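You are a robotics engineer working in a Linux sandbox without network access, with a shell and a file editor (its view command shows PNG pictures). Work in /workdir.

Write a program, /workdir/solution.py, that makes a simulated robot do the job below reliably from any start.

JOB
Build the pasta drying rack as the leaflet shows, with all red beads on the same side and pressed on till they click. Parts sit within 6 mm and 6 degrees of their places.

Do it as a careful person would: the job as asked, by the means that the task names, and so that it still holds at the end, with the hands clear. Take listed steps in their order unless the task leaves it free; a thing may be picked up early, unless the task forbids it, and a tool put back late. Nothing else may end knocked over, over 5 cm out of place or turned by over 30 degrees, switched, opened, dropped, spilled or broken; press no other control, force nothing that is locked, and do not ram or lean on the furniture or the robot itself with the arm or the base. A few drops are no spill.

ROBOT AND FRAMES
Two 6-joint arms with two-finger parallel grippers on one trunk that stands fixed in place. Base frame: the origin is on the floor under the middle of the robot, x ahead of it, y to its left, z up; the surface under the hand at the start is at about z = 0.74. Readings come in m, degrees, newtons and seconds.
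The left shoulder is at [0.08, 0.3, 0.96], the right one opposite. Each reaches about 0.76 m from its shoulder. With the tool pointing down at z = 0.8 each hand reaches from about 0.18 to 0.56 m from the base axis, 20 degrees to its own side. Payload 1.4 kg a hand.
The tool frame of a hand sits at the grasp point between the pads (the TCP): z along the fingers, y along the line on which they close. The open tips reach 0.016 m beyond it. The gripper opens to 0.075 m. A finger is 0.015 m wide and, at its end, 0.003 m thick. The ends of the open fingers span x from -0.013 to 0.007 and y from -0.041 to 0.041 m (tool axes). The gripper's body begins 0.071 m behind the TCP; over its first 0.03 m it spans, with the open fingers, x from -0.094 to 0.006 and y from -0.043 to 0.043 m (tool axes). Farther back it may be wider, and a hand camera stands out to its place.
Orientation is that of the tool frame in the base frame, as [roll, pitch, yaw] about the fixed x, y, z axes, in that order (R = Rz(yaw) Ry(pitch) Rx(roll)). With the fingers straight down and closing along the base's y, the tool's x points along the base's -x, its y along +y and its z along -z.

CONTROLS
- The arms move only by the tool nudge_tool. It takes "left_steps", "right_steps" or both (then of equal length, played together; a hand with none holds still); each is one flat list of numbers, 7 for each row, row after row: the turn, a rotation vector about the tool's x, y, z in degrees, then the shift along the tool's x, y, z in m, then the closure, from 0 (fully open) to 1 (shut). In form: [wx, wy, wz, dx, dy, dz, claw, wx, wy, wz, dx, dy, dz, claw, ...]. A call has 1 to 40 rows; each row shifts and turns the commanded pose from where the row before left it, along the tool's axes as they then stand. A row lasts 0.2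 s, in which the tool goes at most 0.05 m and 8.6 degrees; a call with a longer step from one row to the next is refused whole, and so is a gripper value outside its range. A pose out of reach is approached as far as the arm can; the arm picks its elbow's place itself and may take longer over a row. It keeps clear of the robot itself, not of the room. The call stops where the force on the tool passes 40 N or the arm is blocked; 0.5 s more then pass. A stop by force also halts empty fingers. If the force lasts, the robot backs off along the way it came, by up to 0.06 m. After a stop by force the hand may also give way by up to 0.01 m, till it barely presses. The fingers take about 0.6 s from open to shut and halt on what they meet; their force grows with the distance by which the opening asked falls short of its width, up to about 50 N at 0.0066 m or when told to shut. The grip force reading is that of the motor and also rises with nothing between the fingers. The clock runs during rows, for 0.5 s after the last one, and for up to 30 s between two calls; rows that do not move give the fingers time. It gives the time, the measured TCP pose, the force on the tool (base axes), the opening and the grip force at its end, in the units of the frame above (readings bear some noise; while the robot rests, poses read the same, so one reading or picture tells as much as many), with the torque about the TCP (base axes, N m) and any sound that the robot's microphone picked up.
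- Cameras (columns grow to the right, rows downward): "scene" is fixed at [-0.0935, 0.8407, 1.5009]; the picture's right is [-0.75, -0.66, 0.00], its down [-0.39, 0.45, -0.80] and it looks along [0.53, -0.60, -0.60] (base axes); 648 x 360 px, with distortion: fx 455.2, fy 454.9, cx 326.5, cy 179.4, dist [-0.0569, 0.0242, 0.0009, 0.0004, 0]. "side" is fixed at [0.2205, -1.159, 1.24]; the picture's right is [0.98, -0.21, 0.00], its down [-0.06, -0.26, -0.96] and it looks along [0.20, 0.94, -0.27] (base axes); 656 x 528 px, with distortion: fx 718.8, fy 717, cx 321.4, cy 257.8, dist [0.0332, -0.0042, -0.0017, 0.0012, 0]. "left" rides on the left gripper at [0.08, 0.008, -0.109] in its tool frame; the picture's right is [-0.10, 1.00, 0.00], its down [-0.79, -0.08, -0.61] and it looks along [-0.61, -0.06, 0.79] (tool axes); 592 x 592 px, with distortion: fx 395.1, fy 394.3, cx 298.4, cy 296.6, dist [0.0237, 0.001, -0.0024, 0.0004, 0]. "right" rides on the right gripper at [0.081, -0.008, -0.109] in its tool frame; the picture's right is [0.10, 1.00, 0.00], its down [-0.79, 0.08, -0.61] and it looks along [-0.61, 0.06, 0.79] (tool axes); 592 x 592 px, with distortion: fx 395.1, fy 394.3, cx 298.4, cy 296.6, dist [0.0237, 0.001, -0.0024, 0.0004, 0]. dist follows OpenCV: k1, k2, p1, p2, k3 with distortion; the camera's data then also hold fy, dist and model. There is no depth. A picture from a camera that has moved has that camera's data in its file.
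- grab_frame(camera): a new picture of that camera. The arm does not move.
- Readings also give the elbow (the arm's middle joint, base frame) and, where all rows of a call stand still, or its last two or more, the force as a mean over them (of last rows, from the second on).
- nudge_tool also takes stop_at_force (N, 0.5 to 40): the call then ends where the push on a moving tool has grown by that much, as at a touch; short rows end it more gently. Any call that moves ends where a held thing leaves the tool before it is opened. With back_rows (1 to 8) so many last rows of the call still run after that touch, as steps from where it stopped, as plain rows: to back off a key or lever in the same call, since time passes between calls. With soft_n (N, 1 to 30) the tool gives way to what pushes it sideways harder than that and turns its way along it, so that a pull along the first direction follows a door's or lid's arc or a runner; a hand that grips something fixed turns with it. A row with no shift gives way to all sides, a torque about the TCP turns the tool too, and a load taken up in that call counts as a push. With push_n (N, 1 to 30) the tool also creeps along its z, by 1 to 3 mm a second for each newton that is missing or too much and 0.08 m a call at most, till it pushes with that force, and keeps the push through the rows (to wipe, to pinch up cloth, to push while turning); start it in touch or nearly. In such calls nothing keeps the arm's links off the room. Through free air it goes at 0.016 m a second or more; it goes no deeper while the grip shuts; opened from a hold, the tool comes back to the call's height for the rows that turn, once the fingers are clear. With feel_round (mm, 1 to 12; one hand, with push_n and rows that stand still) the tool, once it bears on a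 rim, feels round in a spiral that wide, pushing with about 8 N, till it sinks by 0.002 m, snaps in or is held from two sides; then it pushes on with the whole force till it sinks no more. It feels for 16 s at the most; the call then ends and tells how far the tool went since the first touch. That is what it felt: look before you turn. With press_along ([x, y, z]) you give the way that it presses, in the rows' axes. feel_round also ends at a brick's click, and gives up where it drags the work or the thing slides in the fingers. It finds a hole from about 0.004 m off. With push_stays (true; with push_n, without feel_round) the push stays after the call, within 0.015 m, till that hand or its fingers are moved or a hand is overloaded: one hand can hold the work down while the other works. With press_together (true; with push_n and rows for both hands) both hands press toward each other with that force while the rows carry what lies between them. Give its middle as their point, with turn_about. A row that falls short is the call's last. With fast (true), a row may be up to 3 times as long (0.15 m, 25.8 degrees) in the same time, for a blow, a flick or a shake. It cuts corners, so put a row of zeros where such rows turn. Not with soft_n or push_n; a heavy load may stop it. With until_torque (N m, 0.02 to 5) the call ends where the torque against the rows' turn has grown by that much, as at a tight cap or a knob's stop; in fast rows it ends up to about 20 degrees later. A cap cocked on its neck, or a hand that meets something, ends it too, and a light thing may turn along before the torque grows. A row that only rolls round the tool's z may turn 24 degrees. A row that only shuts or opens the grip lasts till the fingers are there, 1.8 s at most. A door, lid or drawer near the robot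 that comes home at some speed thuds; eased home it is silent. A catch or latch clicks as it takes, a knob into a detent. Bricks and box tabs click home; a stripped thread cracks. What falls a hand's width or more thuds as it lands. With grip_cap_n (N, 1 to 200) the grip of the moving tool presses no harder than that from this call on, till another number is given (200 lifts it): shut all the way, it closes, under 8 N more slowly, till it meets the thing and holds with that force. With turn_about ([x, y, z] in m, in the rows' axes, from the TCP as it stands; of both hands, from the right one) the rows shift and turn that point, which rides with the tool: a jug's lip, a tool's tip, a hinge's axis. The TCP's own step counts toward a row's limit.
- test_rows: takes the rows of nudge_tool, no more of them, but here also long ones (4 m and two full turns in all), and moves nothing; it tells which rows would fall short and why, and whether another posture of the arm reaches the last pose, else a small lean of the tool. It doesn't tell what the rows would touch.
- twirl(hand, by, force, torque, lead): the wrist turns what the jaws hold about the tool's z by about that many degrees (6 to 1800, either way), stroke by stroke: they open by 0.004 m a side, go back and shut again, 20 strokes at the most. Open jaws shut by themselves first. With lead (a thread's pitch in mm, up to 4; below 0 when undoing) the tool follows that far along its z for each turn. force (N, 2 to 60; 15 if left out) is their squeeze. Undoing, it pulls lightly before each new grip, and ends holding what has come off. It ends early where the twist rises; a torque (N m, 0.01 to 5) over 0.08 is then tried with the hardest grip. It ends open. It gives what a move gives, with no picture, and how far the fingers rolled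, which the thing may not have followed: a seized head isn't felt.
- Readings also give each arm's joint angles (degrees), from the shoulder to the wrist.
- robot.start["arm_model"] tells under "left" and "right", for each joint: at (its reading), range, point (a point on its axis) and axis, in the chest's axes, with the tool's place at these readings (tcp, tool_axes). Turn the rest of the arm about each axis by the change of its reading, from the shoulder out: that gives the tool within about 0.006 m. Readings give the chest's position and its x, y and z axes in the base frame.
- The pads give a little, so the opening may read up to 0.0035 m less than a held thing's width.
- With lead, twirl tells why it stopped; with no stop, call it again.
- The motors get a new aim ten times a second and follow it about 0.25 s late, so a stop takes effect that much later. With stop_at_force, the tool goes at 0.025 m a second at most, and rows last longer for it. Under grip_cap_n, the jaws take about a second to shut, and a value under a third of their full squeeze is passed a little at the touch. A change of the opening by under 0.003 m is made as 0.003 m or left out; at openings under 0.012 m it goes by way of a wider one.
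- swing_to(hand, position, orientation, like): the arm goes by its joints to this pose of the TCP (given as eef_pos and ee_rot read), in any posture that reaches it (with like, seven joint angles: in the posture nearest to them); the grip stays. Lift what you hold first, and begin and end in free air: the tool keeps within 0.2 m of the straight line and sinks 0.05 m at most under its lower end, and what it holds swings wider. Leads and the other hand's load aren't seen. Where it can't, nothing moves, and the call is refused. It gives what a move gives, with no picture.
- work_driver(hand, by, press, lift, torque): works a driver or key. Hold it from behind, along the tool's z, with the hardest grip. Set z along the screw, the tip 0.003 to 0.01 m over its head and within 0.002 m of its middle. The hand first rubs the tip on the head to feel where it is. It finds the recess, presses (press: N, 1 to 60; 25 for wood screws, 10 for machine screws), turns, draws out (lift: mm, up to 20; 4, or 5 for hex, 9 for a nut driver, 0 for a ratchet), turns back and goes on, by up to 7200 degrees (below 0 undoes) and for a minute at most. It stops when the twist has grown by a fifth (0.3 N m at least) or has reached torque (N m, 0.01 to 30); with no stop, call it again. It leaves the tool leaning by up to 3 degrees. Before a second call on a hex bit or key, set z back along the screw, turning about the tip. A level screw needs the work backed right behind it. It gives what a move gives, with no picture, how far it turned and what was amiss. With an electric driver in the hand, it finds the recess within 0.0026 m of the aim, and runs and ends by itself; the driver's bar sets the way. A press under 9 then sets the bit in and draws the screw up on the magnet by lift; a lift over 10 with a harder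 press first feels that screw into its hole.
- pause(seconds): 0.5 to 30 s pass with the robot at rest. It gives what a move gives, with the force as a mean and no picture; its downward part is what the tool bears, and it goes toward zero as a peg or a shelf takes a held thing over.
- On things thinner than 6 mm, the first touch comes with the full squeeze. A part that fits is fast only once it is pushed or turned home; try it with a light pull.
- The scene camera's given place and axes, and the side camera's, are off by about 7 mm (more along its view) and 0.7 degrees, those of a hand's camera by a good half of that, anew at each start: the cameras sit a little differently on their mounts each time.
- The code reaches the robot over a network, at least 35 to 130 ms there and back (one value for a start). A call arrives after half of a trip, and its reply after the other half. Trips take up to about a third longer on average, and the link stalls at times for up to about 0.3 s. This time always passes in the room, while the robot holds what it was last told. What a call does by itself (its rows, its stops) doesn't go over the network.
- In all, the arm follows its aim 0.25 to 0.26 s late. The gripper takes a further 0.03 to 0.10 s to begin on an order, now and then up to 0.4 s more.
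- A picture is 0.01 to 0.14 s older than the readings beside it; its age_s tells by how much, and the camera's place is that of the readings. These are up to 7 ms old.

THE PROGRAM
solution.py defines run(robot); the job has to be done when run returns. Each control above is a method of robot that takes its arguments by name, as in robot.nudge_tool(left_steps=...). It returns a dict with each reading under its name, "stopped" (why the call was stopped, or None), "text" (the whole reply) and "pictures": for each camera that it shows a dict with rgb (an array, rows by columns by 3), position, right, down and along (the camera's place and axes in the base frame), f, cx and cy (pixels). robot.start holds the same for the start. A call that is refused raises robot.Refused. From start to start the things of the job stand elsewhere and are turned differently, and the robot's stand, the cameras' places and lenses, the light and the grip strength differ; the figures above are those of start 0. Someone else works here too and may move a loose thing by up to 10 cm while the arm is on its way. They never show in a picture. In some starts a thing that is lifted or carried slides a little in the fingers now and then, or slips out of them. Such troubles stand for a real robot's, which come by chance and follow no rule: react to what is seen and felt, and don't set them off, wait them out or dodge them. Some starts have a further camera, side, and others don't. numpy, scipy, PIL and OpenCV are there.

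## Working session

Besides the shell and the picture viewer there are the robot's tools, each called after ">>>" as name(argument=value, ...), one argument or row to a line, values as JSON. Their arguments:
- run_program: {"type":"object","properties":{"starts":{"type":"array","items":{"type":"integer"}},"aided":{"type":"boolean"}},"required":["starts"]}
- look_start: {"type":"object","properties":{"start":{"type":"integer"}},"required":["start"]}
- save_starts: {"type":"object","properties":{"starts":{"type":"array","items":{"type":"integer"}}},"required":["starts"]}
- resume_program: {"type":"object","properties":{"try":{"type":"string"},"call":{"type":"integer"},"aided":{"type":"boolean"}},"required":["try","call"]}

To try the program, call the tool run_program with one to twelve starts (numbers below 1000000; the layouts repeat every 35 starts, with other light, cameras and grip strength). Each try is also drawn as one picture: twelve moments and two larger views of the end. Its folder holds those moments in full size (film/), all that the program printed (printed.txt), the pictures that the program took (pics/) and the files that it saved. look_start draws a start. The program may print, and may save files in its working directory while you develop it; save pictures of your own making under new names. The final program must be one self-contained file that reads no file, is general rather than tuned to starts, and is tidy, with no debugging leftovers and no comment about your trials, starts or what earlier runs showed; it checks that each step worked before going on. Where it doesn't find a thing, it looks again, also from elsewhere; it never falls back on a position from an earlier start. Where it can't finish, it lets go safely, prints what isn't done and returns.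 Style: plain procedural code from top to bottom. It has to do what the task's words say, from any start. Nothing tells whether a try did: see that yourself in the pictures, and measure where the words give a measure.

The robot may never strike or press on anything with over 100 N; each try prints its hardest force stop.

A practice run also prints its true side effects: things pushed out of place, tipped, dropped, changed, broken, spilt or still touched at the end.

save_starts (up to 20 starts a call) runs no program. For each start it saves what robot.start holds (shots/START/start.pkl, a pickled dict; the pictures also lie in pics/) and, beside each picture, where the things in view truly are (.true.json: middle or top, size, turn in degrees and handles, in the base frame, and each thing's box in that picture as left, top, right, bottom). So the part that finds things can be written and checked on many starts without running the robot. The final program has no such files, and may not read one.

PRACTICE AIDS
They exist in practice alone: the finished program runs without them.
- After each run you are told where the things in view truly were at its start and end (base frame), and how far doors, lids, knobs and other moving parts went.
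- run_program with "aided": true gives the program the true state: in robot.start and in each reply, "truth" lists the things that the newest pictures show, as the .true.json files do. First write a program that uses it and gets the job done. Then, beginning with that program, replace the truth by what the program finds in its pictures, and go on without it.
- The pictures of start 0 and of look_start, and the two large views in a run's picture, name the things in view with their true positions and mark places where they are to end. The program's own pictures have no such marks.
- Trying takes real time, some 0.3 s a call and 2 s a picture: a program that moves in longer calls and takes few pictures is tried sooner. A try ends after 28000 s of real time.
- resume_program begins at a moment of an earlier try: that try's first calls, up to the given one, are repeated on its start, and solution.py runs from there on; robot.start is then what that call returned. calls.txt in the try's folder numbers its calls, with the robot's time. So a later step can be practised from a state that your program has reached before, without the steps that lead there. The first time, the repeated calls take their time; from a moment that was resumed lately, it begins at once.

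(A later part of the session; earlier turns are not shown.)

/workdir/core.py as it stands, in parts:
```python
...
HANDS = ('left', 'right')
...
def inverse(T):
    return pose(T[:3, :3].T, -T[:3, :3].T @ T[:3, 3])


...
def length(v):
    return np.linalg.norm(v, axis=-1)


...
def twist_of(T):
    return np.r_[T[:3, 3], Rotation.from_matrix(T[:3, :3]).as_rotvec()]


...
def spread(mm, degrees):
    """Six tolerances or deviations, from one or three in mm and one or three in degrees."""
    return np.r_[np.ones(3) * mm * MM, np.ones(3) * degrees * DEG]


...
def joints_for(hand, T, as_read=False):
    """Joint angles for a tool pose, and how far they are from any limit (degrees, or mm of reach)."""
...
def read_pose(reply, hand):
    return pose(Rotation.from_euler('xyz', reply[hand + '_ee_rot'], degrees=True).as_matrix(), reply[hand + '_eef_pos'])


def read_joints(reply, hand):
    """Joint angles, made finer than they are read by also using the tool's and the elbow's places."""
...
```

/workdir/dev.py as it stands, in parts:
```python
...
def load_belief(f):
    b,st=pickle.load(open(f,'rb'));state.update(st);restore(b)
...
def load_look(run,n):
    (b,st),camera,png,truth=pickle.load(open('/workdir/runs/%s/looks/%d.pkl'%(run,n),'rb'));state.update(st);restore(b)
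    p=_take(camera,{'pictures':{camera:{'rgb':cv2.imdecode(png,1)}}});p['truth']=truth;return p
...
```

View /workdir/runs/049_start143/film.png

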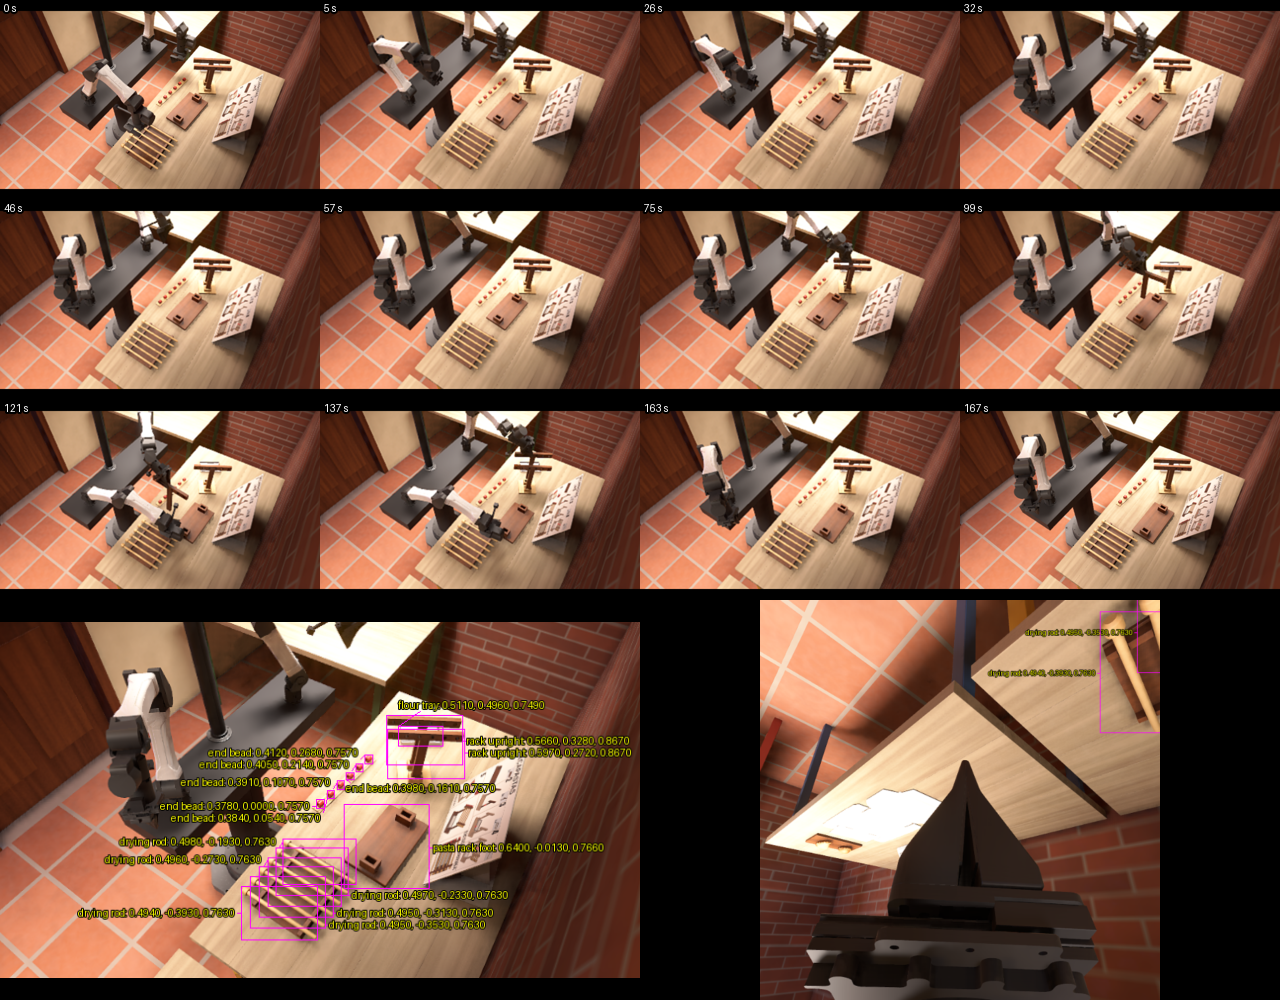

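```bash
cd /workdir; cat src/l_foot.py src/m_uprights.py src/p_beads.py
```

```text
# ---------------------------------------------------------------- the foot

def outline(half_x, half_y):
    """Balls along the edge of a flat thing."""
    return np.array([(x, y, 4, 0) for x in np.linspace(-half_x, half_x, 15) for y in np.linspace(-half_y, half_y, 9)
                     if abs(x) == half_x or abs(y) == half_y]) * MM


def on_the_table(name):
    """The blocks that a thing may meet when it is drawn over the table."""
    around = obstacles('left', family(name), False)
    return {key: around[key][1:] for key in ('into', 'half', 'round')} | {'arm': None}


def room_at_site(T, edge, around):
    """How far a flat thing at T is from the others, or its middle from where the table may end."""
    return min(clearance(moved_balls(T, edge), around), cv2.pointPolygonTest(state['table'], tuple(T[:2, 3]), True) + 0.02)


def site_cost(T, around):
    """How awkward it is to build on a foot at T: the holes must be in reach, and the wrists need room at the parts."""
    T = T if T[1, 0] > 0 else T @ rot_z(180)
    x, y = T[:2, 3]
    bearing = math.atan2(y, x) / DEG
    beads, heads = (abs(apply(inverse(T), [where(name)[:3, 3] for name in names])) for names in (BEADS, RODS))
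    left, right = (length((apply(T, [side, 0.03, 0]) - SHOULDER[hand][:3, 3])[:2]) for hand, side in zip(HANDS, (0.23, -0.23)))
    excesses = [(0.015 - room_at_site(T, outline(134.3, 73.7), around)) / 0.008,
                (math.hypot(x, y) - 0.625) / 0.025, (left - 0.567) / 0.012, (right - 0.595) / 0.012,
                (0.17 - beads[:, 1].min()) / 0.017, (0.065 - length((heads[:, :2] - 0.115).clip(0)).min()) / 0.02]
    return np.exp(excesses).sum() + ((heading(T) - 78 - max(bearing, 0)) / 12) ** 2 + ((bearing - 5) / 20) ** 2


def drag_way(name, goal, edge):
    """Poses on a way over the table that keeps a thing clear of the others, or None."""
    around, start, ways = on_the_table(name), where(name), []
    turn = (heading(goal) - heading(start) + 180) % 360 - 180
    shares = np.linspace(0, 1, int(max(length((goal - start)[:2, 3]) / 0.006, abs(turn) / 2)) + 3)
    for bow in [np.zeros(2)] + list(state['random'].normal(size=(60, 2)) * 0.04):
        way = [on_table(*start[:2, 3] + (goal - start)[:2, 3] * share + bow * math.sin(share * math.pi), heading(start) + turn * share)
               for share in shares]
        room = [room_at_site(T, edge, around) for T in way]
        ways.append((min(min(room) - min(0.02, room[0], room[-1]), 0) - 0.02 * length(bow), way))
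    spare, way = max(ways, key=lambda entry: entry[0])
    return way if spare > -0.008 else None


def draw(name, goal, grips, edge, opening):
    """Takes hold of a thing and draws it over the table toward a goal, as far as one grip allows.
    The grips are given as the tool's pose on the thing, the width between the fingers and a cost."""
    options, ways = [], filter(None, (drag_way(name, goal @ rot_z(flip), edge) for flip in (0, 180)))
    for whole, share, hand, (grip, width, cost) in itertools.product(ways, (1, 0.7, 0.4), HANDS, grips):
        way = whole[:math.ceil(len(whole) * share)]
        poses = [way[i] @ grip for i in np.linspace(0, len(way) - 1, 5).astype(int)] + [way[i] @ grip @ BACK for i in (0, -1)]
        options.append((cost + len(whole) / 10 + 5 * (1 - share), hand, poses, (hand, grip, width, way)))
    hand, grip, width, way = choose(options, opening, [name])
    park(OTHER[hand])
    approach(hand, name, grip, opening, spread(2.5, [1.5, 3, 1.5]))
    pinch(hand, name, width)
    hold = inverse(where(name)) @ where(hand)
    attach(name, hand)
    try:
        glide(hand, [joints_for(hand, T @ hold)[0] for T in way[1:]])
    finally:
        let_go(hand, name, None, opening, where(hand) @ BACK)
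        put_on_table(name, where(name), 6, 3)
    withdraw(hand)
    take_view(hand, [name])
    watch([hand], name)


def set_up_foot():
    """Draws the foot to where both arms can work on the rack, if it does not stand well."""
    grips = [(shift(side * SOCKET * MM, 0, 0.045) @ rot_z(turn) @ rot_y(180 - pitch), 0.0386 if turn % 180 else 0.0524, 0)
             for side, turn, pitch in itertools.product((-1, 1), range(0, 360, 90), range(-30, 61, 10))]
    for _ in range(5):
        around, now = on_the_table('foot'), where('foot')
        sites = [on_table(*site) for site in grid(np.arange(0.46, 0.7, 0.01), np.arange(-0.3, 0.3, 0.01), range(68, 100, 5))]
        costs = [site_cost(T, around) + length((T - now)[:2, 3]) * 2 for T in sites]
        log('site', round(site_cost(now, around), 2), round(min(costs), 2), sites[np.argmin(costs)][:2, 3], round(heading(sites[np.argmin(costs)])))
        if site_cost(now, around) < min(costs) + 0.7:
            return
        draw('foot', sites[np.argmin(costs)], grips, outline(134.3, 73.7), 0.072)


# ---------------------------------------------------------------- the uprights

def socket(side):
    """The seat in the foot's right socket (-1) or left one (1)."""
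    return shift(math.copysign(SOCKET * MM, side * where('foot')[1, 0]), 0, PLATE_TOP * MM)


def socket_poses(side, flip, grip):
    seat = where('foot') @ socket(side) @ rot_z(flip)
    return [seat @ grip, seat @ grip @ BACK, raised(seat, 0.06) @ grip]


def upright_grips():
    """Grips with their widths and costs: on the crossbar from above, and from either face for an upright that lies flat."""
    for turn, along, pitch in itertools.product((90, -90), np.arange(0, 0.1, 0.015), range(10, 91, 10)):
        yield shift(0, 0, 0.217) @ rot_z(turn) @ shift(-along, 0, 0) @ rot_y(180 - pitch), 0.016, along * 25
    for face, turn, pitch in itertools.product((90, -90), range(0, 360, 90), range(-30, 61, 10)):
        for y, z in ((-40, 215), (40, 215)) if turn % 180 else ((0, 130), (0, 165)):
            tips = shift(0, y * MM, z * MM) @ rot_y(face) @ rot_z(turn) @ shift(0, 0, (0.08 * abs(pitch) - 3.5) * MM)
            yield tips @ rot_y(180 - pitch) @ shift(0, 0, -0.015), 0.0296, 8


def take_upright(side):
    """Takes the upright that was meant for this socket before, or else a new one."""
    options, names = [], [name for name in UPRIGHTS if frames[name].get('socket') == side]
    for name, hand, (grip, width, cost), flip in itertools.product(names or [name for name in UPRIGHTS if 'socket' not in frames[name]],
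                                                                   HANDS, upright_grips(), (0, 180)):
        poses = [where(name) @ grip, where(name) @ grip @ BACK, raised(where(name), 0.05) @ grip]
        poses += socket_poses(side, flip, grip)
        stretch = length((poses[-1] - SHOULDER[hand])[:2, 3])
        options.append((cost + math.exp((stretch - 0.68) / 0.03), hand, poses, (name, hand, grip, width)))
    name, hand, grip, width = choose(options, 0.036 if where(name)[2, 2] > 0.9 else 0.05)
    approach(hand, name, grip, width + 0.02, spread([2, 0.8, 2], [1, 3, 1]))
    pinch(hand, name, width)
    clasp(hand, name, grip, True)
    frames[name]['socket'] = side
    slide(hand, holding(name, where(name) @ shift(0, 0, 0.05) if where(name)[2, 2] > 0.9 else raised(where(name), 0.05)))
    watch([hand], name)
    return name


def press_down(hand, name):
    """Presses a held upright straight down for a moment. A soft arm that is only sent lower also pushes sideways."""
    commands = []
    for force in (1, 3, 5, 6, 3, 0):
        arms[hand]['load'] = frames[name]['pose'][:3, 3], np.array([0, 0, force])
        commands.append(friction(hand, arms[hand]['q'])[0])
    bear(hand, name)
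    send({hand: commands})


def fit_upright(side):
    """Stands an upright in a socket."""
    name = in_hand(UPRIGHTS) or take_upright(side)
    hand = carrier(name)
    eye, grip, opening = OTHER[hand], inverse(frames[name]['pose']), arms[hand]['width'] + 0.02
    seat = socket(side) @ rot_z(choose([(0, hand, socket_poses(side, flip, grip), flip) for flip in (0, 180)], opening))

    def above(height):
        return where('foot') @ seat @ shift(0, 0, height * MM)

    go(hand, holding(name, above(60)), [holding(name, above(0)) @ BACK])
    take_view(eye, [name], 'foot', np.eye(4), spread([1, 1, 3], 2), [holding(name, above(0)) @ BACK])
    watch([eye, hand], name, 'foot')
    arms[hand]['way out'] = holding(name, above(60))
    slide(hand, holding(name, above(45)), 0.005)
    for height in (42, 37, 32, 26, 12, 0, -6):
        if height > 20:
            settle(hand, above(height), spread([0.6, 0.6, 1.5], 1), frames[name]['pose'])
        else:
            slide(hand, holding(name, above(height)), 0.004)
        if height < 30 and miss_of(name, above(max(height, 0)))[2] > (3 if height > 20 else 6):
            log('  pressing', miss_of(name, above(0)).round(1))
            press_down(hand, name)
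        watch([eye], name, 'foot')
        log(' ', height, miss_of(name, above(0)).round(1))
        if miss_of(name, above(max(height, 0)))[2] > 9:
            raise Failed('the %s is caught on its socket' % name)
    if miss_of(name, above(0))[2] > 4:
        raise Failed('the %s does not go down' % name)
    let_go(hand, name, 'foot', opening, where(hand) @ BACK)
    set_play(name, spread(0.5, [1, 1, 1.5]))
    loosen(name, 1)
    withdraw(hand)
    watch([eye, hand], name, 'foot')
    miss = miss_of(name, above(0))
    log('upright', miss.round(1))
    if abs(miss).max() > 3.5:
        raise Failed('the %s does not stand in its socket' % name)
    insist(name, 'foot', seat, spread(0.3, 0.5))
    set_play(name, spread(0.15, [0.5, 0.8, 0.5]))


# ---------------------------------------------------------------- the beads

MOUTH = shift(BEAD_HALF * MM, 0, 0)
BEAD_DEPTH = 12         # how far a bead goes onto its rod


def press_cost(hand, T, way):
    """How ill an arm presses this way with its tool at T: by how far it gives, and how near its limits it is commanded."""
    q = joints_for(hand, T)[0]
    command = tool_at(hand, q + screws(links(hand, q)).T @ np.r_[way, np.cross(T[:3, 3], way)] * 22 / STIFFNESS)
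    return length((command - T)[:3, 3]) * 20 + 2 * math.exp(-max(joints_for(hand, command)[1], -20) / 5)


def bead_place(rod, depth=BEAD_DEPTH):
    """The bead's pose so many mm onto a rod."""
    return where(rod) @ TIP @ rot_z(180) @ shift((depth - BEAD_HALF) * MM, 0, 0)


def capping(rod, grip):
    """Options for the left hand's spin about a rod, with a bead in this grip."""
    for spin in range(-30, 151, 10):
        poses = [bead_place(rod, depth) @ rot_x(spin) @ grip for depth in (4, -40)]
        yield press_cost('left', poses[0], -where(rod)[:3, 0]), 'left', poses, spin


def take_bead(rod):
    options, loose = [], [name for name in BEADS if frames[name]['parent'] not in RODS]
    for pitch, lean in itertools.product(range(10, 51, 5), (0, 8, 16)):
        sin, cos, depth = math.sin(pitch * DEG), math.cos(pitch * DEG), 6.3 - lean / 10      # the tips clear the rails
        grip = rot_x(lean) @ shift((3 - 16 * sin) * MM, 0, (16 * cos + 7 * sin - depth) * MM) @ rot_y(180 - pitch)
        for name, slope, (cost, hand, poses, _) in itertools.product(loose, (20, 55), capping(rod, grip)):
            back = shift(*grip[:3, :3].T @ [-math.cos(slope * DEG), 0, math.sin(slope * DEG)] * 0.06)
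            poses = [where(name) @ grip, where(name) @ grip @ back, raised(where(name), 0.015) @ grip] + poses
            options.append((cost + lean / 25 - where(name)[1, 3], hand, poses, (name, grip, back)))
    name, grip, back = choose(options, 0.033, ['strip'])
    approach('left', name, grip, 0.033, spread([0.9, 1, 0.9], [2, 2, 1.5]), back)
    pinch('left', name, 0.023)
    clasp('left', name, grip, False)
    slide('left', raised(where('left'), 0.015), 0.004)
    watch(['left'], name)
    return name


def press_on(rod):
    """Presses bead and rod together in short pushes of growing force, till the bead clicks. The soft joints
    give the force: each arm is commanded as far beyond its place as that force would bend it."""
    axis, start = where(rod)[:3, 0], {hand: tool_at(hand, arms[hand]['q'], True) for hand in HANDS}
    outward = {'left': axis, 'right': -axis}
    ends = {hand: (inverse(where(hand)) @ where(rod) @ end)[:3, 3] for hand, end in zip(HANDS, (TIP, np.eye(4)))}

    def closer():
        return sum(outward[hand] @ (start[hand] - tool_at(hand, arms[hand]['q'], True))[:3, 3] for hand in HANDS)

    def command(hand, force):
        arms[hand]['load'] = ends[hand], outward[hand] * force
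        return friction(hand, joints_for(hand, shift(*-outward[hand] * closer() / 2) @ start[hand], True)[0])[0]

    def press(forces):
        try:
            send({hand: [command(hand, force) for force in forces] for hand in HANDS}, fast=True)
        finally:
            for hand in HANDS:
                bear(hand, None)

    state['heard'] = ''
    press(np.linspace(0, 7, 8))
    for force in range(12, 34, 3):
        try:
            press([8, 10, force, force, 10, 7, 7])
        except Failed:
            break
        if clicked() or closer() > 0.04:
            break
    log('press', clicked(), force, round(closer() / MM), *[(where(rod)[:3, :3].T @ (tool_at(hand, arms[hand]['q'], True) - start[hand])[:3, 3] / MM).round(1) for hand in HANDS])
    press(np.linspace(4, 0, 5))
    return clicked()


def clicked():
    return 'click' in state['heard'] or 'snap' in state['heard']


def check_bead(name, rod, pushed):
    loosen(name, 0.1 + 0.2 * pushed)
    shaken(0.3 + 0.7 * pushed)
    watch(HANDS[::-1], name, rod, *UPRIGHTS)


def hold_head(rod):
    """Takes the head of a rod in the rack, as nearly in line as the arm allows."""
    T = rod_place(frames[rod]['hole'], min(depth_of(rod), HOME - 4))
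    options = [(press_cost('right', T @ grip, T[:3, 0]), 'right', [T @ grip, T @ grip @ BACK, T @ shift(-0.045, 0, 0) @ grip], grip)
               for grip in head_grips()]
    approach('right', rod, choose(options, 0.032, [rod]), 0.032, spread([1.5, 0.8, 1.5], [1.5, 3, 1.5]))
    pinch('right', rod, 0.023)


def cap_rod(index):
    """Presses a bead onto a rod's tip, while the other hand holds the rod's head against it."""
    rod = rod_in(index)
    if index or in_hand(BEADS):
        push_rods_home()
    name = in_hand(BEADS) or take_bead(rod)
    spin = choose(capping(rod, inverse(frames[name]['pose'])), 0.033)

    def bead_at(depth):
        return bead_place(rod, depth) @ rot_x(spin)

    go('left', holding(name, bead_at(-35)), [holding(name, bead_at(0))])
    hold_head(rod)
    check_bead(name, rod, 1)
    arms['left']['way out'] = holding(name, bead_at(-35))
    enter('left', name, MOUTH, lambda: bead_at(BEAD_HALF), lambda pushed: check_bead(name, rod, pushed))
    if not press_on(rod):
        raise Failed('the %s does not click' % name)
    let_go('left', name, rod, 0.033, shift(*where(rod)[:3, 0] * 0.04) @ where('left'))
    put(name, rod, inverse(where(rod)) @ bead_place(rod), spread([1, 0.3, 0.3], [0, 0.5, 0.5]))
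    set_fingers('right', 0.032)
    for hand in HANDS:
        withdraw(hand)


def fit_bead(index):
    """Caps a rod with a bead, and looks whether both sit where they belong."""
    rod = rod_in(index)
    if not bead_on(rod):
        cap_rod(index)
    check_bead(bead_on(rod), rod, 1)
    log('bead', miss_of(bead_on(rod), bead_place(rod)).round(1), miss_of(rod, rod_place(index)).round(1))
    if length(miss_of(bead_on(rod), bead_place(rod))[:3]) > 6 or depth_of(rod) < HOME - 12:
        raise Failed('the %s does not sit at the crossbar' % bead_on(rod))
```

```bash
cd /workdir; awk '$1>=555 && $1<=600' runs/049_start144/out.txt | cut -c1-190; echo; awk '$1>=628 && $1<=650' runs/049_start145/out.txt | cut -c1-190; echo; grep -E "heard|bead .* (click|on)|STEP 1[1-9]" runs/049_start145/out.txt | cut -c1-150 | tail -22
```

```text
558   look r foot:0.90/780 d0.7/0.4 upright0:0.89/290 d0.1/0.5
559 home 2 1 3 2 1 5
559 CK step 10 t=1354 cpu=260
559 STEP 11 fit_bead 0
559 choose 3.6 2243
562   look l strip:0.85/165 d2.8/0.0 bead1:0.89/49 d0.6/0.3
564   look l strip:0.63/167 d1.1/0.1 bead1:0.82/102 d0.1/0.1
578    >> stops so far: 1, the hardest at 40 N | stopped in row 3 (left hand): the force on the tool passed its limit at 40 N (the readings are from after the stop); the commanded pose is no
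579    >> stops so far: 1, the hardest at 40 N
579 TROUBLE the arm was stopped: stopped in row 3 (left hand): the force on the tool passed its limit at 40 N (the readings are from after the stop); the commanded pose is now the measured o
579 CK trouble t=1400 cpu=266
580    >> stops so far: 1, the hardest at 40 N
581    >> stops so far: 1, the hardest at 40 N
581 choose 3.6 2243
582    >> stops so far: 1, the hardest at 40 N
583   wide strip 4 0.0 0.65
583   look l strip:0.70/166 d20.1/3.7 bead1:0.32/42 d0.3/0.0
583 TROUBLE the bead 1 is not seen where it should be
583 CK trouble t=1411 cpu=271
587 guess strip 0.73 [0.34 0.11 0.74]
587 choose 3.92 2208
588    >> stops so far: 1, the hardest at 40 N
589   wide bead 1 4 0.34 0.76
589   look l strip:0.77/162 d0.3/0.0 bead1:0.79/37 d1.9/7.4
590    >> stops so far: 1, the hardest at 40 N
591   look l strip:0.90/119 d0.1/0.0 bead1:0.77/34 d0.3/0.8
592    >> stops so far: 1, the hardest at 40 N
593    >> stops so far: 1, the hardest at 40 N
594    >> stops so far: 1, the hardest at 40 N
595   look l strip:0.89/129 d0.2/0.0 bead1:0.70/32 d0.2/0.7
596    >> stops so far: 1, the hardest at 40 N
596   width 0.0218
597    >> stops so far: 1, the hardest at 40 N
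598   look l bead1:0.83/37 d0.9/1.5
598 choose 3.35 7
599    >> stops so far: 1, the hardest at 40 N
599 choose 2.49 118
600    >> stops so far: 1, the hardest at 40 N

628    >> stops so far: 1
629    >> stops so far: 1
630   look l strip:0.88/144 d0.2/0.0 bead4:0.85/28 d0.1/0.2
631    >> stops so far: 1
632   look l strip:0.89/169 d0.1/0.0 bead4:0.80/25 d0.0/0.0
633    >> stops so far: 1
634    >> stops so far: 1
635    >> stops so far: 1
636   look l strip:0.58/232 d0.1/0.0 bead4:0.40/20 d0.0/0.2
636 TROUBLE the bead 4 is not seen where it should be
636 CK trouble t=1412 cpu=273
637    >> stops so far: 1
638    >> stops so far: 1
642 guess strip 0.66 [0.4  0.12 0.74]
643    >> stops so far: 1
644    >> stops so far: 1
646    >> stops so far: 1
648    >> stops so far: 1
649 guess strip 0.89 [0.4  0.12 0.74]
650   look r foot:0.82/661 d0.5/0.2 upright1:0.79/204 d0.1/0.2

571 STEP 11 fit_bead 0
614    >> heard: snap | stops so far: 1 | stopped in row 6 (left hand): the arm was blocked; the commanded pose is now the measured one
623 STEP 12 fit_bead 1
692    >> heard: snap | stops so far: 1
699 STEP 13 fit_bead 2
753    >> heard: snap | stops so far: 1
760 STEP 14 fit_bead 3
803    >> heard: snap | stops so far: 1
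810 STEP 15 fit_bead 4
860    >> heard: snap | stops so far: 1
867 STEP 16 fit_bead 5
911    >> heard: snap | stops so far: 1
918 STEP 17 place_tray 6
923 STEP 18 park left
925 STEP 19 park right
```

View /workdir/runs/049_start145/film.png

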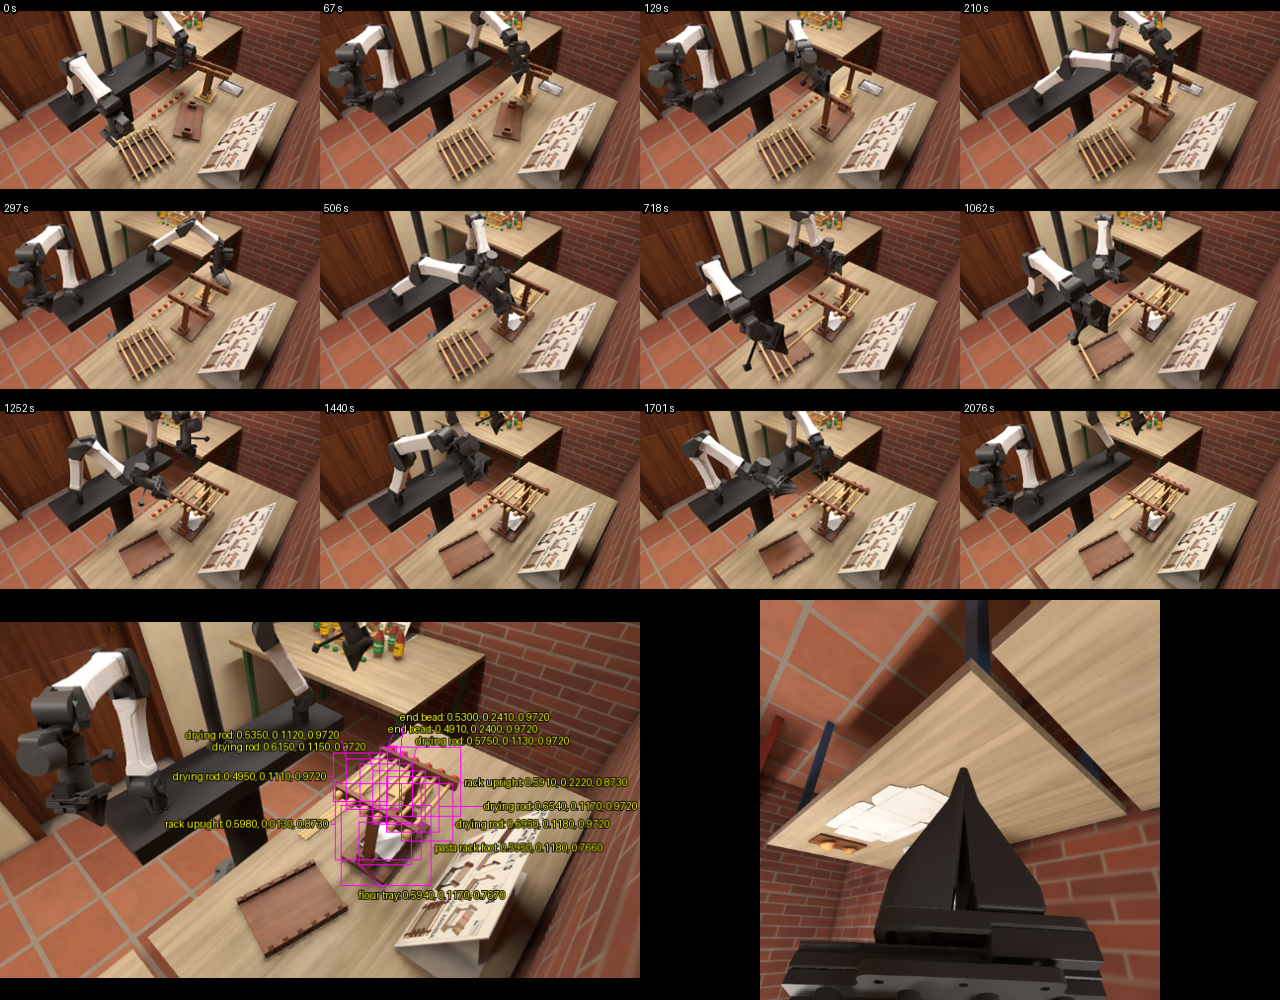

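```bash
cd /workdir; ls runs/049_start145/film | tail -3; python - <<'E'
from dev import *
import glob
f=sorted(glob.glob('runs/049_start145/film/*'))[-1];im=cv2.imread(f);print(f,im.shape)
h,w=im.shape[:2];c=im[int(h*.28):int(h*.62),int(w*.5):int(w*.76)]
a=cv2.resize(c,None,fx=4,fy=4,interpolation=cv2.INTER_CUBIC)
ns=sorted(int(x.split('/')[-1][:-4]) for x in glob.glob('runs/049_start145/looks/*.pkl'))
P=[load_look('049_start145',n) for n in ns[-6:]];print(ns[-6:],[p['camera'] for p in P])
b=[p for p in P if p['camera'].startswith('left')][0]['rgb'][...,::-1]
H=a.shape[0];b=cv2.resize(b,(H,H));cv2.imwrite('tmp/m.png',np.hstack([a,b]))
R=pickle.load(open('runs/049_start144/rows.pkl','rb'))
for n,k,r,c in R:
    if 563<=n<=580 and k!='grab_frame': print(n,k,np.array(r['left_eef_pos'])*1000,r['left_ee_rot'],r['left_ft_force'],(c['left'][:3,3]-r['left_eef_pos'])*1000,np.array(r['left_joint angles']))
E
```

```text
09_1440s.png
10_1701s.png
11_2076s.png
runs/049_start145/film/11_2076s.png (400, 640, 3)
[905, 906, 917, 918, 922, 923] ['right camera', 'left camera', 'right camera', 'left camera', 'left camera', 'right camera']
563 nudge_tool [299.   92.  761.1] [179.5, 47.6, 73.8] [-1.9, 0.1, 0.0] [ 33.71 121.1   22.55] [ 24.1  28.    0.  134.    8.7  43.1 -77.8]
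565 nudge_tool [269.2  98.6 754.3] [179.2, 44.5, 80.9] [3.2, 0.0, -1.7] [ 34.2  112.46  28.02] [ 28.   22.7   0.  146.8  -8.   48.8 -63.8]
566 nudge_tool [277.   98.9 766.4] [175.3, 45.7, 84.5] [2.6, -0.6, -2.6] [ 32.53 114.49  26.91] [ 27.9  18.6   0.  151.2 -16.3  51.1 -56.1]
567 nudge_tool [278.2  97.  764.8] [171.9, 44.8, 85.6] [3.1, -0.5, -1.3] [ 33.17 115.03  26.61] [ 30.1  18.2   0.  154.2 -23.9  55.4 -50.9]
568 nudge_tool [277.4  94.1 764.6] [169.7, 44.4, 86.4] [2.7, -0.1, -1.4] [ 32.48 114.81  26.58] [ 32.1  18.1   0.  156.3 -29.   58.7 -47.3]
569 nudge_tool [273.9  92.1 764.6] [169.0, 44.7, 87.5] [1.5, -0.8, -1.5] [ 33.81 114.24  26.76] [ 33.5  18.    0.  157.9 -32.6  60.4 -44.5]
570 nudge_tool [271.3  94.2 763.3] [168.2, 44.3, 88.2] [1.8, 0.4, -1.8] [ 34.68 112.42  27.36] [ 34.3  18.    0.  159.4 -35.   62.2 -43. ]
571 nudge_tool [274.7  93.9 764.7] [165.9, 44.0, 87.7] [1.4, 1.1, -0.6] [ 31.55 114.11  24.62] [ 35.   17.9   0.  160.  -37.1  64.2 -42.3]
572 nudge_tool [276.9  91.7 766.5] [164.3, 44.1, 87.1] [1.8, -0.4, 1.3] [ 29.65 115.3   22.69] [ 35.7  17.9   0.  160.4 -38.8  65.4 -41.6]
573 nudge_tool [275.2  90.8 765.6] [164.4, 43.6, 87.7] [1.0, -0.3, -0.1] [ 30.65 115.09  23.92] [ 36.5  17.9   0.  160.4 -38.8  66.5 -40.7]
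574 nudge_tool [274.1  90.1 765.3] [164.4, 43.2, 87.9] [1.1, 0.2, -0.1] [ 30.7  116.21  24.1 ] [ 37.2  17.8   0.  160.5 -38.9  67.4 -40.2]
575 nudge_tool [273.5  91.3 763.9] [164.5, 42.6, 88.2] [0.7, 0.5, -3.3] [ 30.37 115.33  25.4 ] [ 37.5  17.9   0.  160.5 -38.5  68.1 -40.1]
576 nudge_tool [273.2  92.9 762.5] [164.4, 41.8, 88.4] [0.8, -0.8, -3.7] [ 30.97 114.46  26.38] [ 37.7  17.9   0.  160.5 -38.1  68.9 -40.1]
577 nudge_tool [304.1  72.6 747.7] [176.3, 48.7, 71.8] [-2.8, -0.2, 1.7] [ 32.88 120.03  20.45] [ 26.8  31.6   0.  134.3  -0.9  43.  -73.1]
578 nudge_tool [272.1  75.1 744.3] [175.3, 50.4, 74.2] [-1.5, -0.8, 0.4] [ 35.44 110.84  27.17] [ 29.   29.1   0.  145.5 -16.4  43.2 -65.1]
579 swing_to [271.6  74.9 744.4] [175.1, 50.3, 73.6] [1.2, -0.7, 0.9] [ 0.5  0.2 -0.1] [ 29.1  29.    0.  145.4 -15.8  43.2 -65.7]
580 nudge_tool [271.1  75.6 744.7] [175.5, 50.2, 73.8] [-0.5, -0.8, -2.0] [ 5.66 -3.76  6.49] [ 29.   28.9   0.  145.3 -15.4  43.1 -65.8]
```

```bash
cd /workdir; python - <<'E'
from dev import *
import glob
R=pickle.load(open('runs/049_start144/rows.pkl','rb'))
prev=0
for i,(n,k,r,c) in enumerate(R):
    if k=='grab_frame' or n>580: continue
    d=length(c['left'][:3,3]-r['left_eef_pos'])*1000
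    if abs(d-prev)>25 or 555<n<563: print(n,k,round(d),np.array(r['left_eef_pos'])*1000,r['left_ee_rot'],(c['left'][:3,3]-r['left_eef_pos'])*1000,np.array(r['left_joint angles']),r['stopped'],'%.0f'%r['time'])
    if abs(d-prev)>25: print(r['text'][-300:])
    prev=d
for run in sorted(glob.glob('runs/049_*')+glob.glob('runs/044_*')):
    try: R=pickle.load(open(run+'/rows.pkl','rb'))
    except Exception: continue
    o=[]
    for h in HANDS:
        D=np.array([(n,length(c[h][:3,3]-r[h+'_eef_pos'])*1000) for n,k,r,c in R if k!='grab_frame'])
        o.append('%s max %.0f at %d n>35: %d'%(h,D[:,1].max(),D[D[:,1].argmax(),0],(D[:,1]>35).sum()))
    print(run,*o)
E
cat src/b_arms.py
```

```text
507 nudge_tool 75 [  59.4  464.8 1079.2] [172.2, 26.0, -145.5] [-3.09 59.1  45.41] [-96.6 -30.5   0.  103.6  86.9  71.3 -57. ] None 1219
t_width: 0.0214
right_grasp_force: 53.0
right_joint angles: [-5.6, 14.3, 0.0, 134.1, 2.5, 89.5, -2.5]
right_elbow: [0.145, -0.3081, 1.216]
left joints allow a turn about the tool's z of: [20.0, -40.0]
chest position: [0.0001, 0.0, 0.96]
chest axes: [[1.0, 0.0, 0.0], [0.0, 1.0, 0.0], [0.0, 0.0, 1.0]]
556 nudge_tool 120 [312.   71.  971.4] [138.8, 42.6, 91.8] [ 43.06 109.99  23.23] [ 52.  -20.9   0.  141.1   4.5 103.4 -26.5] None 1342
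557 nudge_tool 120 [311.9  71.  971.3] [138.7, 42.6, 91.8] [ 43.16 109.99  23.33] [ 52.  -21.    0.  141.1   4.5 103.4 -26.6] None 1354
560 nudge_tool 122 [296.1 109.5 786.9] [178.7, 46.6, 74.3] [ 32.51 114.44  25.86] [ 21.7  20.7   0.  135.8  15.2  43.9 -79.9] None 1370
561 nudge_tool 122 [300.9 113.8 787. ] [179.2, 47.8, 74.3] [ 33.39 114.96  25.62] [ 19.9  22.    0.  134.1  18.1  42.5 -82.9] None 1373
579 swing_to 1 [271.6  74.9 744.4] [175.1, 50.3, 73.6] [ 0.5  0.2 -0.1] [ 29.1  29.    0.  145.4 -15.8  43.2 -65.7] None 1400
e: [-0.01, 0.0, 0.0]
right_width: 0.0029
right_grasp_force: 0.0
right_joint angles: [19.1, 5.2, 0.0, 113.6, 17.7, 75.7, 111.6]
right_elbow: [0.101, -0.2859, 1.223]
chest position: [0.0001, 0.0, 0.96]
chest axes: [[1.0, 0.0, 0.0], [0.0, 1.0, 0.0], [0.0, 0.0, 1.0]]
stops so far: 1, the hardest at 40 N
runs/044_start103 left max 48 at 577 n>35: 20 right max 36 at 577 n>35: 6
runs/044_start121 left max 51 at 627 n>35: 15 right max 43 at 627 n>35: 7
runs/044_start124 left max 53 at 637 n>35: 20 right max 35 at 638 n>35: 3
runs/044_start131 left max 30 at 44 n>35: 0 right max 21 at 32 n>35: 0
runs/044_start135 left max 38 at 126 n>35: 1 right max 37 at 85 n>35: 1
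runs/044_start46 left max 29 at 78 n>35: 0 right max 15 at 119 n>35: 0
runs/044_start52 left max 49 at 645 n>35: 27 right max 35 at 648 n>35: 0
runs/044_start56 left max 45 at 583 n>35: 16 right max 42 at 583 n>35: 10
runs/044_start60 left max 46 at 658 n>35: 17 right max 38 at 659 n>35: 2
runs/044_start64 left max 53 at 625 n>35: 20 right max 42 at 625 n>35: 5
runs/044_start67 left max 46 at 639 n>35: 19 right max 43 at 639 n>35: 12
runs/044_start98 left max 46 at 723 n>35: 20 right max 40 at 724 n>35: 5
runs/049_start140 left max 54 at 738 n>35: 31 right max 39 at 739 n>35: 4
runs/049_start141 left max 51 at 606 n>35: 28 right max 38 at 606 n>35: 3
runs/049_start142 left max 47 at 695 n>35: 23 right max 42 at 646 n>35: 6
runs/049_start143 left max 29 at 25 n>35: 0 right max 10 at 3 n>35: 0
runs/049_start144 left max 128 at 563 n>35: 59 right max 35 at 627 n>35: 1
runs/049_start145 left max 52 at 614 n>35: 31 right max 51 at 615 n>35: 16
runs/049_start146 left max 49 at 725 n>35: 15 right max 40 at 725 n>35: 3
runs/049_start147 left max 50 at 657 n>35: 17 right max 41 at 658 n>35: 4
runs/049_start148 left max 55 at 711 n>35: 22 right max 56 at 711 n>35: 16
runs/049_start150 left max 46 at 604 n>35: 15 right max 41 at 604 n>35: 7
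runs/049_start151 left max 45 at 713 n>35: 18 right max 41 at 663 n>35: 11
# ---------------------------------------------------------------- the arms' kinematics

SHOULDER = {'left': shift(0.06, 0.3, 0.96), 'right': shift(0.06, -0.3, 0.96)}
FLANGE = shift(0.1663, 0, -0.044) @ rot_y(90)
LIMITS = np.array([[-148, -88, 2, -88, -88, -118], [148, 118, 175, 88, 88, 118]])
MASSES = ((1, 1.47, (0, 0, 0.132)), (2, 0.98, (0.122, 0, 0.03)), (3, 0.87, (0.066, 0, 0)), (5, 0.7, (0.075, 0, 0)))
STIFFNESS = np.array([80, 80, 80, 11, 11, 11]) * DEG        # N m per degree
BACKLASH = np.array([0.2, 0, 0, 0, 0.09, 0.09])


def mount(hand, as_read):
    return SHOULDER[hand] if as_read else frames[hand + ' mount']['pose']


def links(hand, q, as_read=False):
    """Frames of the joints (base, shoulder, elbow, wrist pitch, wrist yaw, roll) and of the tool."""
    out = [mount(hand, as_read) @ rot_z(q[0])]
    out.append(out[-1] @ shift(0.02, 0, 0) @ rot_y(q[1]))
    out.append(out[-1] @ shift(0, 0, 0.264) @ rot_y(q[2] - 90))
    out.append(out[-1] @ shift(0.245, 0, 0.06) @ rot_y(q[3]))
    out.append(out[-1] @ shift(0.074, 0, 0) @ rot_z(q[4]))
    out.append(out[-1] @ rot_x(q[5]))
    out.append(out[-1] @ FLANGE)
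    return np.array(out)


def tool_at(hand, q, as_read=False):
    return links(hand, q, as_read)[6]


def screws(chain):
    """The twist of each joint, as columns."""
    axes = chain[np.arange(6), :3, [2, 1, 1, 1, 2, 0]]
    return np.vstack([np.cross(chain[:6, :3, 3], axes).T, axes.T])


def joints_for(hand, T, as_read=False):
    """Joint angles for a tool pose, and how far they are from any limit (degrees, or mm of reach)."""
    last = inverse(mount(hand, as_read)) @ T @ inverse(FLANGE)
    base = math.atan2(last[1, 3], last[0, 3]) / DEG
    last = rot_z(-base) @ last
    yaw = math.asin(np.clip(last[1, 0], -1, 1)) / DEG
    pitch = math.atan2(-last[2, 0], last[0, 0])
    roll = math.atan2(-last[1, 2], last[1, 1]) / DEG
    x, z = last[0, 3] - 0.02 - 0.074 * math.cos(pitch), last[2, 3] + 0.074 * math.sin(pitch)
    upper, fore = 0.264, math.hypot(0.245, 0.06)
    bend = math.acos(np.clip((x * x + z * z - upper ** 2 - fore ** 2) / (2 * upper * fore), -1, 1))
    shoulder = (math.atan2(x, z) - math.atan2(fore * math.sin(bend), upper + fore * math.cos(bend))) / DEG
    elbow = (bend + math.atan2(0.06, 0.245)) / DEG
    q = np.array([base, shoulder, elbow, (pitch / DEG - shoulder - elbow + 270) % 360 - 180, yaw, roll])
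    both = np.array([q, q if as_read else q - arms[hand]['errors'][:6]])
    return q, min((both - LIMITS[0]).min(), (LIMITS[1] - both).min(), (upper + fore - math.hypot(x, z)) / MM)


def read_pose(reply, hand):
    return pose(Rotation.from_euler('xyz', reply[hand + '_ee_rot'], degrees=True).as_matrix(), reply[hand + '_eef_pos'])


def read_joints(reply, hand):
    """Joint angles, made finer than they are read by also using the tool's and the elbow's places."""
    a, side = reply[hand + '_joint angles'], 1 if hand == 'right' else -1
    q = np.array([side * a[0], a[1], a[3], a[4], side * (90 - a[5]), side * a[6]])
    chain = links(hand, q, True)
    twists, scale = screws(chain), spread(0.1, 0.04)
    tool = adjoint(inverse(chain[6])) @ twists / scale[:, None]
    elbow = (adjoint(shift(*-chain[2, :3, 3])) @ twists)[:3] * [1, 1, 0, 0, 0, 0] / scale[0]
    misses = np.r_[twist_of(inverse(chain[6]) @ read_pose(reply, hand)) / scale,
                   (reply[hand + '_elbow'] - chain[2, :3, 3]) / scale[0], np.zeros(6)]
    return q + np.linalg.lstsq(np.vstack([tool, elbow, np.eye(6) / scale[3]]), misses, rcond=None)[0] / DEG


def torques(hand, q):
    """Joint torques from the arm's own weight, and from the load on the tool."""
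    chain = links(hand, q)
    twists, own = screws(chain), np.zeros(6)
    for joint, mass, middle in MASSES:
        x, y, _ = apply(chain[joint], middle)
        own[:joint + 1] += twists[:, :joint + 1].T @ [0, 0, -1, -y, x, 0] * mass * 9.81
    point, force = arms[hand]['load']
    return own, twists.T @ np.r_[force, np.cross(apply(chain[6], point), force)]


def error_terms(hand, q):
    """How the joints' true angles depend on the arm's errors: offsets, passing errors, flex."""
    torque = sum(torques(hand, q))
    return np.c_[np.eye(6), np.eye(6), torque * [1, 1, 1, 0, 0, 0], torque * [0, 0, 0, 1, 1, 1]]


def joint_errors(hand, q):
    return error_terms(hand, q) @ arms[hand]['errors'] + arms[hand]['slack']


def true_joints(hand):
    return arms[hand]['q'] + joint_errors(hand, arms[hand]['q'])
```

View /workdir/tmp/m.png

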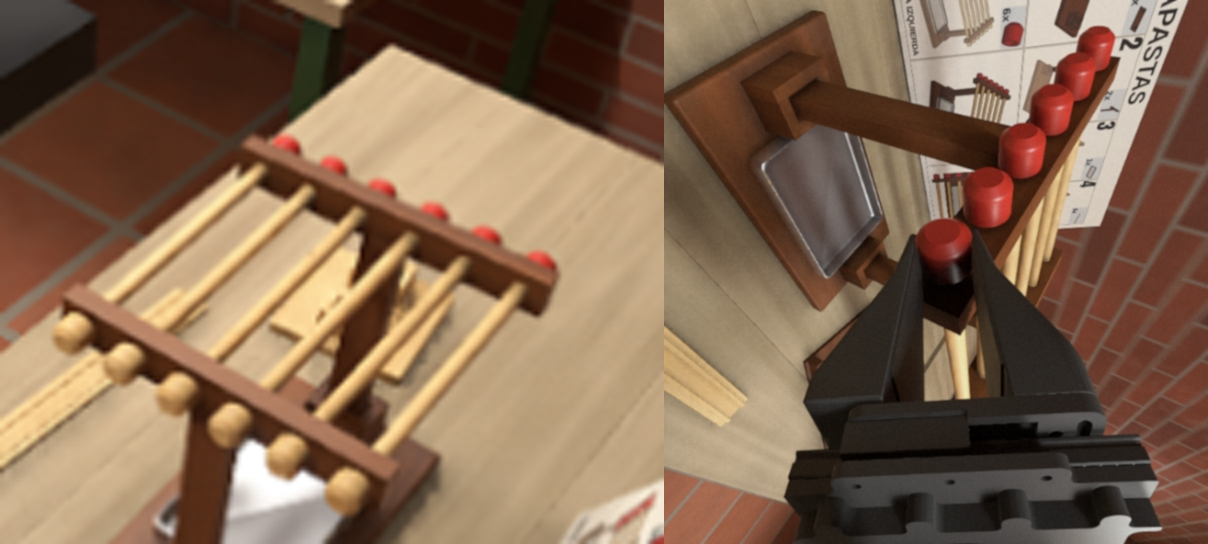

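```bash
cd /workdir; python - <<'E'
from dev import *
import glob
R=pickle.load(open('runs/049_start144/rows.pkl','rb'))
load_belief(sorted(glob.glob('runs/049_start144/ck_4*.pkl'))[-1])
for i,(n,k,r,c) in enumerate(R):
    if k=='grab_frame' or not 500<n<540: continue
    if n in (506,507,508,509,510,511) or 1:
        d=twist_of(inverse(c['left'])@read_pose(r,'left'))/spread(1,1)
        if n<515 or abs(d-last).max()>3: print(n,'%.1f'%r['time'],read_joints(r,'left').round(0),joints_for('left',c['left'],True)[0].round(0),d.round(0))
        last=d
    if n==507: print([l for l in r['text'].split('\n') if not l.startswith(('right','chest'))])
E
sed -n 505,510p runs/049_start144/calls.txt | cut -c1-2500; awk '$1>=500 && $1<=520' runs/049_start144/out.txt | cut -c1-160
```

```text
502 1190.8 [-53.  18. 143. -28.  73. 108.] [-53.  19. 144. -28.  73. 108.] [ 0.  3.  0. -0. -0. -1.]
503 1192.9 [-53.  18. 143. -28.  73. 108.] [-53.  19. 144. -28.  73. 108.] [ 1.  3.  0. -0. -0. -1.]
505 1203.9 [-54.  26.  87.  42.  74.  84.] [-54.  24.  86.  44.  76.  85.] [-19.  -6.   3.   0.  -1.   1.]
506 1212.6 [30. -5. 95. 67. 23. 70.] [30. -6. 96. 69. 23. 69.] [-1.  9.  0. -1.  0.  1.]
507 1219.3 [ 97. -30. 104.  87. -19.  57.] [ 94. -17.  86.  86. -15.  46.] [ 54. -49.  15.   5.   0.   7.]
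['time: 1219.3', 'left_eef_pos: [0.0594, 0.4648, 1.0792]', 'left_ee_rot: [172.2, 26.0, -145.5]', 'left_ft_force: [0.4, 0.4, 2.5]', 'left_ft_torque: [0.05, 0.09, -0.01]', 'left_width: 0.0', 'left_grasp_force: 36.9', 'left_joint angles: [-96.6, -30.5, 0.0, 103.6, 86.9, 71.3, -57.0]', 'left_elbow: [0.0729, 0.1871, 1.187]', 'left hand out of reach, approached as far as the arm can: row 30 (row 30: joint 4 at its end (1 is at the shoulder); short by 0.015 m and 2.0 degrees)', "left joints allow a turn about the tool's z of: [20.0, -40.0]"]
508 1226.1 [ 30. -39. 125.  74.   1.  -8.] [ 49. -25. 110.  74.   0.   4.] [ 73. -55.  12.   5.   1.   7.]
509 1238.4 [ 30. -38. 125.  74.   1.  -8.] [ 49. -25. 110.  74.   0.   4.] [ 73. -55.  13.   5.   1.   7.]
510 1248.2 [-38. -11. 117.  23. -42.  -2.] [-17.  -9. 106.  45. -50.  15.] [ 21. -71.  83.   6.   1.   2.]
513 1251.8 [-38. -11. 117.  23. -42.  -2.] [-17.  -9. 106.  45. -50.  15.] [ 21. -71.  83.   6.   1.   2.]
514 1254.9 [-38. -11. 117.  23. -42.  -2.] [-17.  -9. 106.  45. -50.  15.] [ 20. -71.  83.   6.   1.   2.]
532 1286.2 [-52. -21. 140.   5.  13.  26.] [-28. -29. 139.  16.   2.  38.] [ -69. -100.   20.    5.   -8.    2.]
505 1203.9 s nudge_tool
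506 1212.6 s nudge_tool
507 1219.3 s nudge_tool
508 1226.1 s nudge_tool
509 1238.4 s nudge_tool
510 1248.2 s nudge_tool
501   look r cradle:0.77/387 d0.1/0.0 rod0:0.77/93 d0.0/0.0
502   width 0.0214
504   look r rod0:0.86/73 d0.2/0.1
504 choose 0.07 18
504 spin -20 228
507    >> left hand out of reach, approached as far as the arm can: row 30 (row 30: joint 4 at its end (1 is at the shoulder); short by 0.015 m and 2.0 degrees)
512   look rl rod0:0.84/69,0.87/87 d0.6/0.3 foot:0.75/326,0.00/0 d0.4/0.3 upright0:0.71/129,0.00/0 d0.1/0.4
517   look rl rod0:0.89/71,0.83/88 d0.3/0.0 foot:0.78/392,0.00/0 d0.2/0.0 upright0:0.75/167,0.00/0 d0.0/0.1
517   doubt [0.4 0.6]
517   doubt [0.4 0.6]
517   surprise 0.9
520   look rl rod0:0.89/71,0.80/90 d0.3/0.0 foot:0.76/388,0.00/0 d0.2/0.0 upright0:0.76/159,0.00/0 d0.0/0.1
520   doubt [0.4 0.6]
520   doubt [0.4 0.6]
520   surprise 0.1
```

```bash
cd /workdir; grep -H "out of reach, appr" runs/04[0-9]_*/out.txt runs/03[3-9]_*/out.txt | cut -c1-260 | head -40; echo; cat runs/04[0-9]_*/out.txt | grep ">>" | sed -e 's/^[0-9]* *>> //' -e 's/[0-9.]\+/N/g' | tr '|' '\n' | sed 's/^ *//;s/ *$//' | cut -c1-140 | sort | uniq -c | sort -rn | head -20
```

```text
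runs/049_start144/out.txt:507    >> left hand out of reach, approached as far as the arm can: row 30 (row 30: joint 4 at its end (1 is at the shoulder); short by 0.015 m and 2.0 degrees)
runs/039_start6/out.txt:537    >> right hand out of reach, approached as far as the arm can: row 10 (row 10: joint 4 at its end (1 is at the shoulder); short by 0.004 m and 0.0 degrees)
runs/039_start6/out.txt:581    >> right hand out of reach, approached as far as the arm can: row 5 (row 5: joint 4 at its end (1 is at the shoulder); short by 0.006 m and 0.0 degrees)

    243 stops so far: N
    238 stops so far: N, the hardest at N N
    152 heard: snap
      5 heard: thud
      3 stopped in row N (left hand): the arm was blocked; the commanded pose is now the measured one
      2 heard: thud, thud, thud
      1 stopped in row N (left hand): the force on the tool passed its limit at N N (the readings are from after the stop); the commanded pose is no
      1 left hand out of reach, approached as far as the arm can: row N (row N: joint N at its end (N is at the shoulder); short by N m and N degree
```

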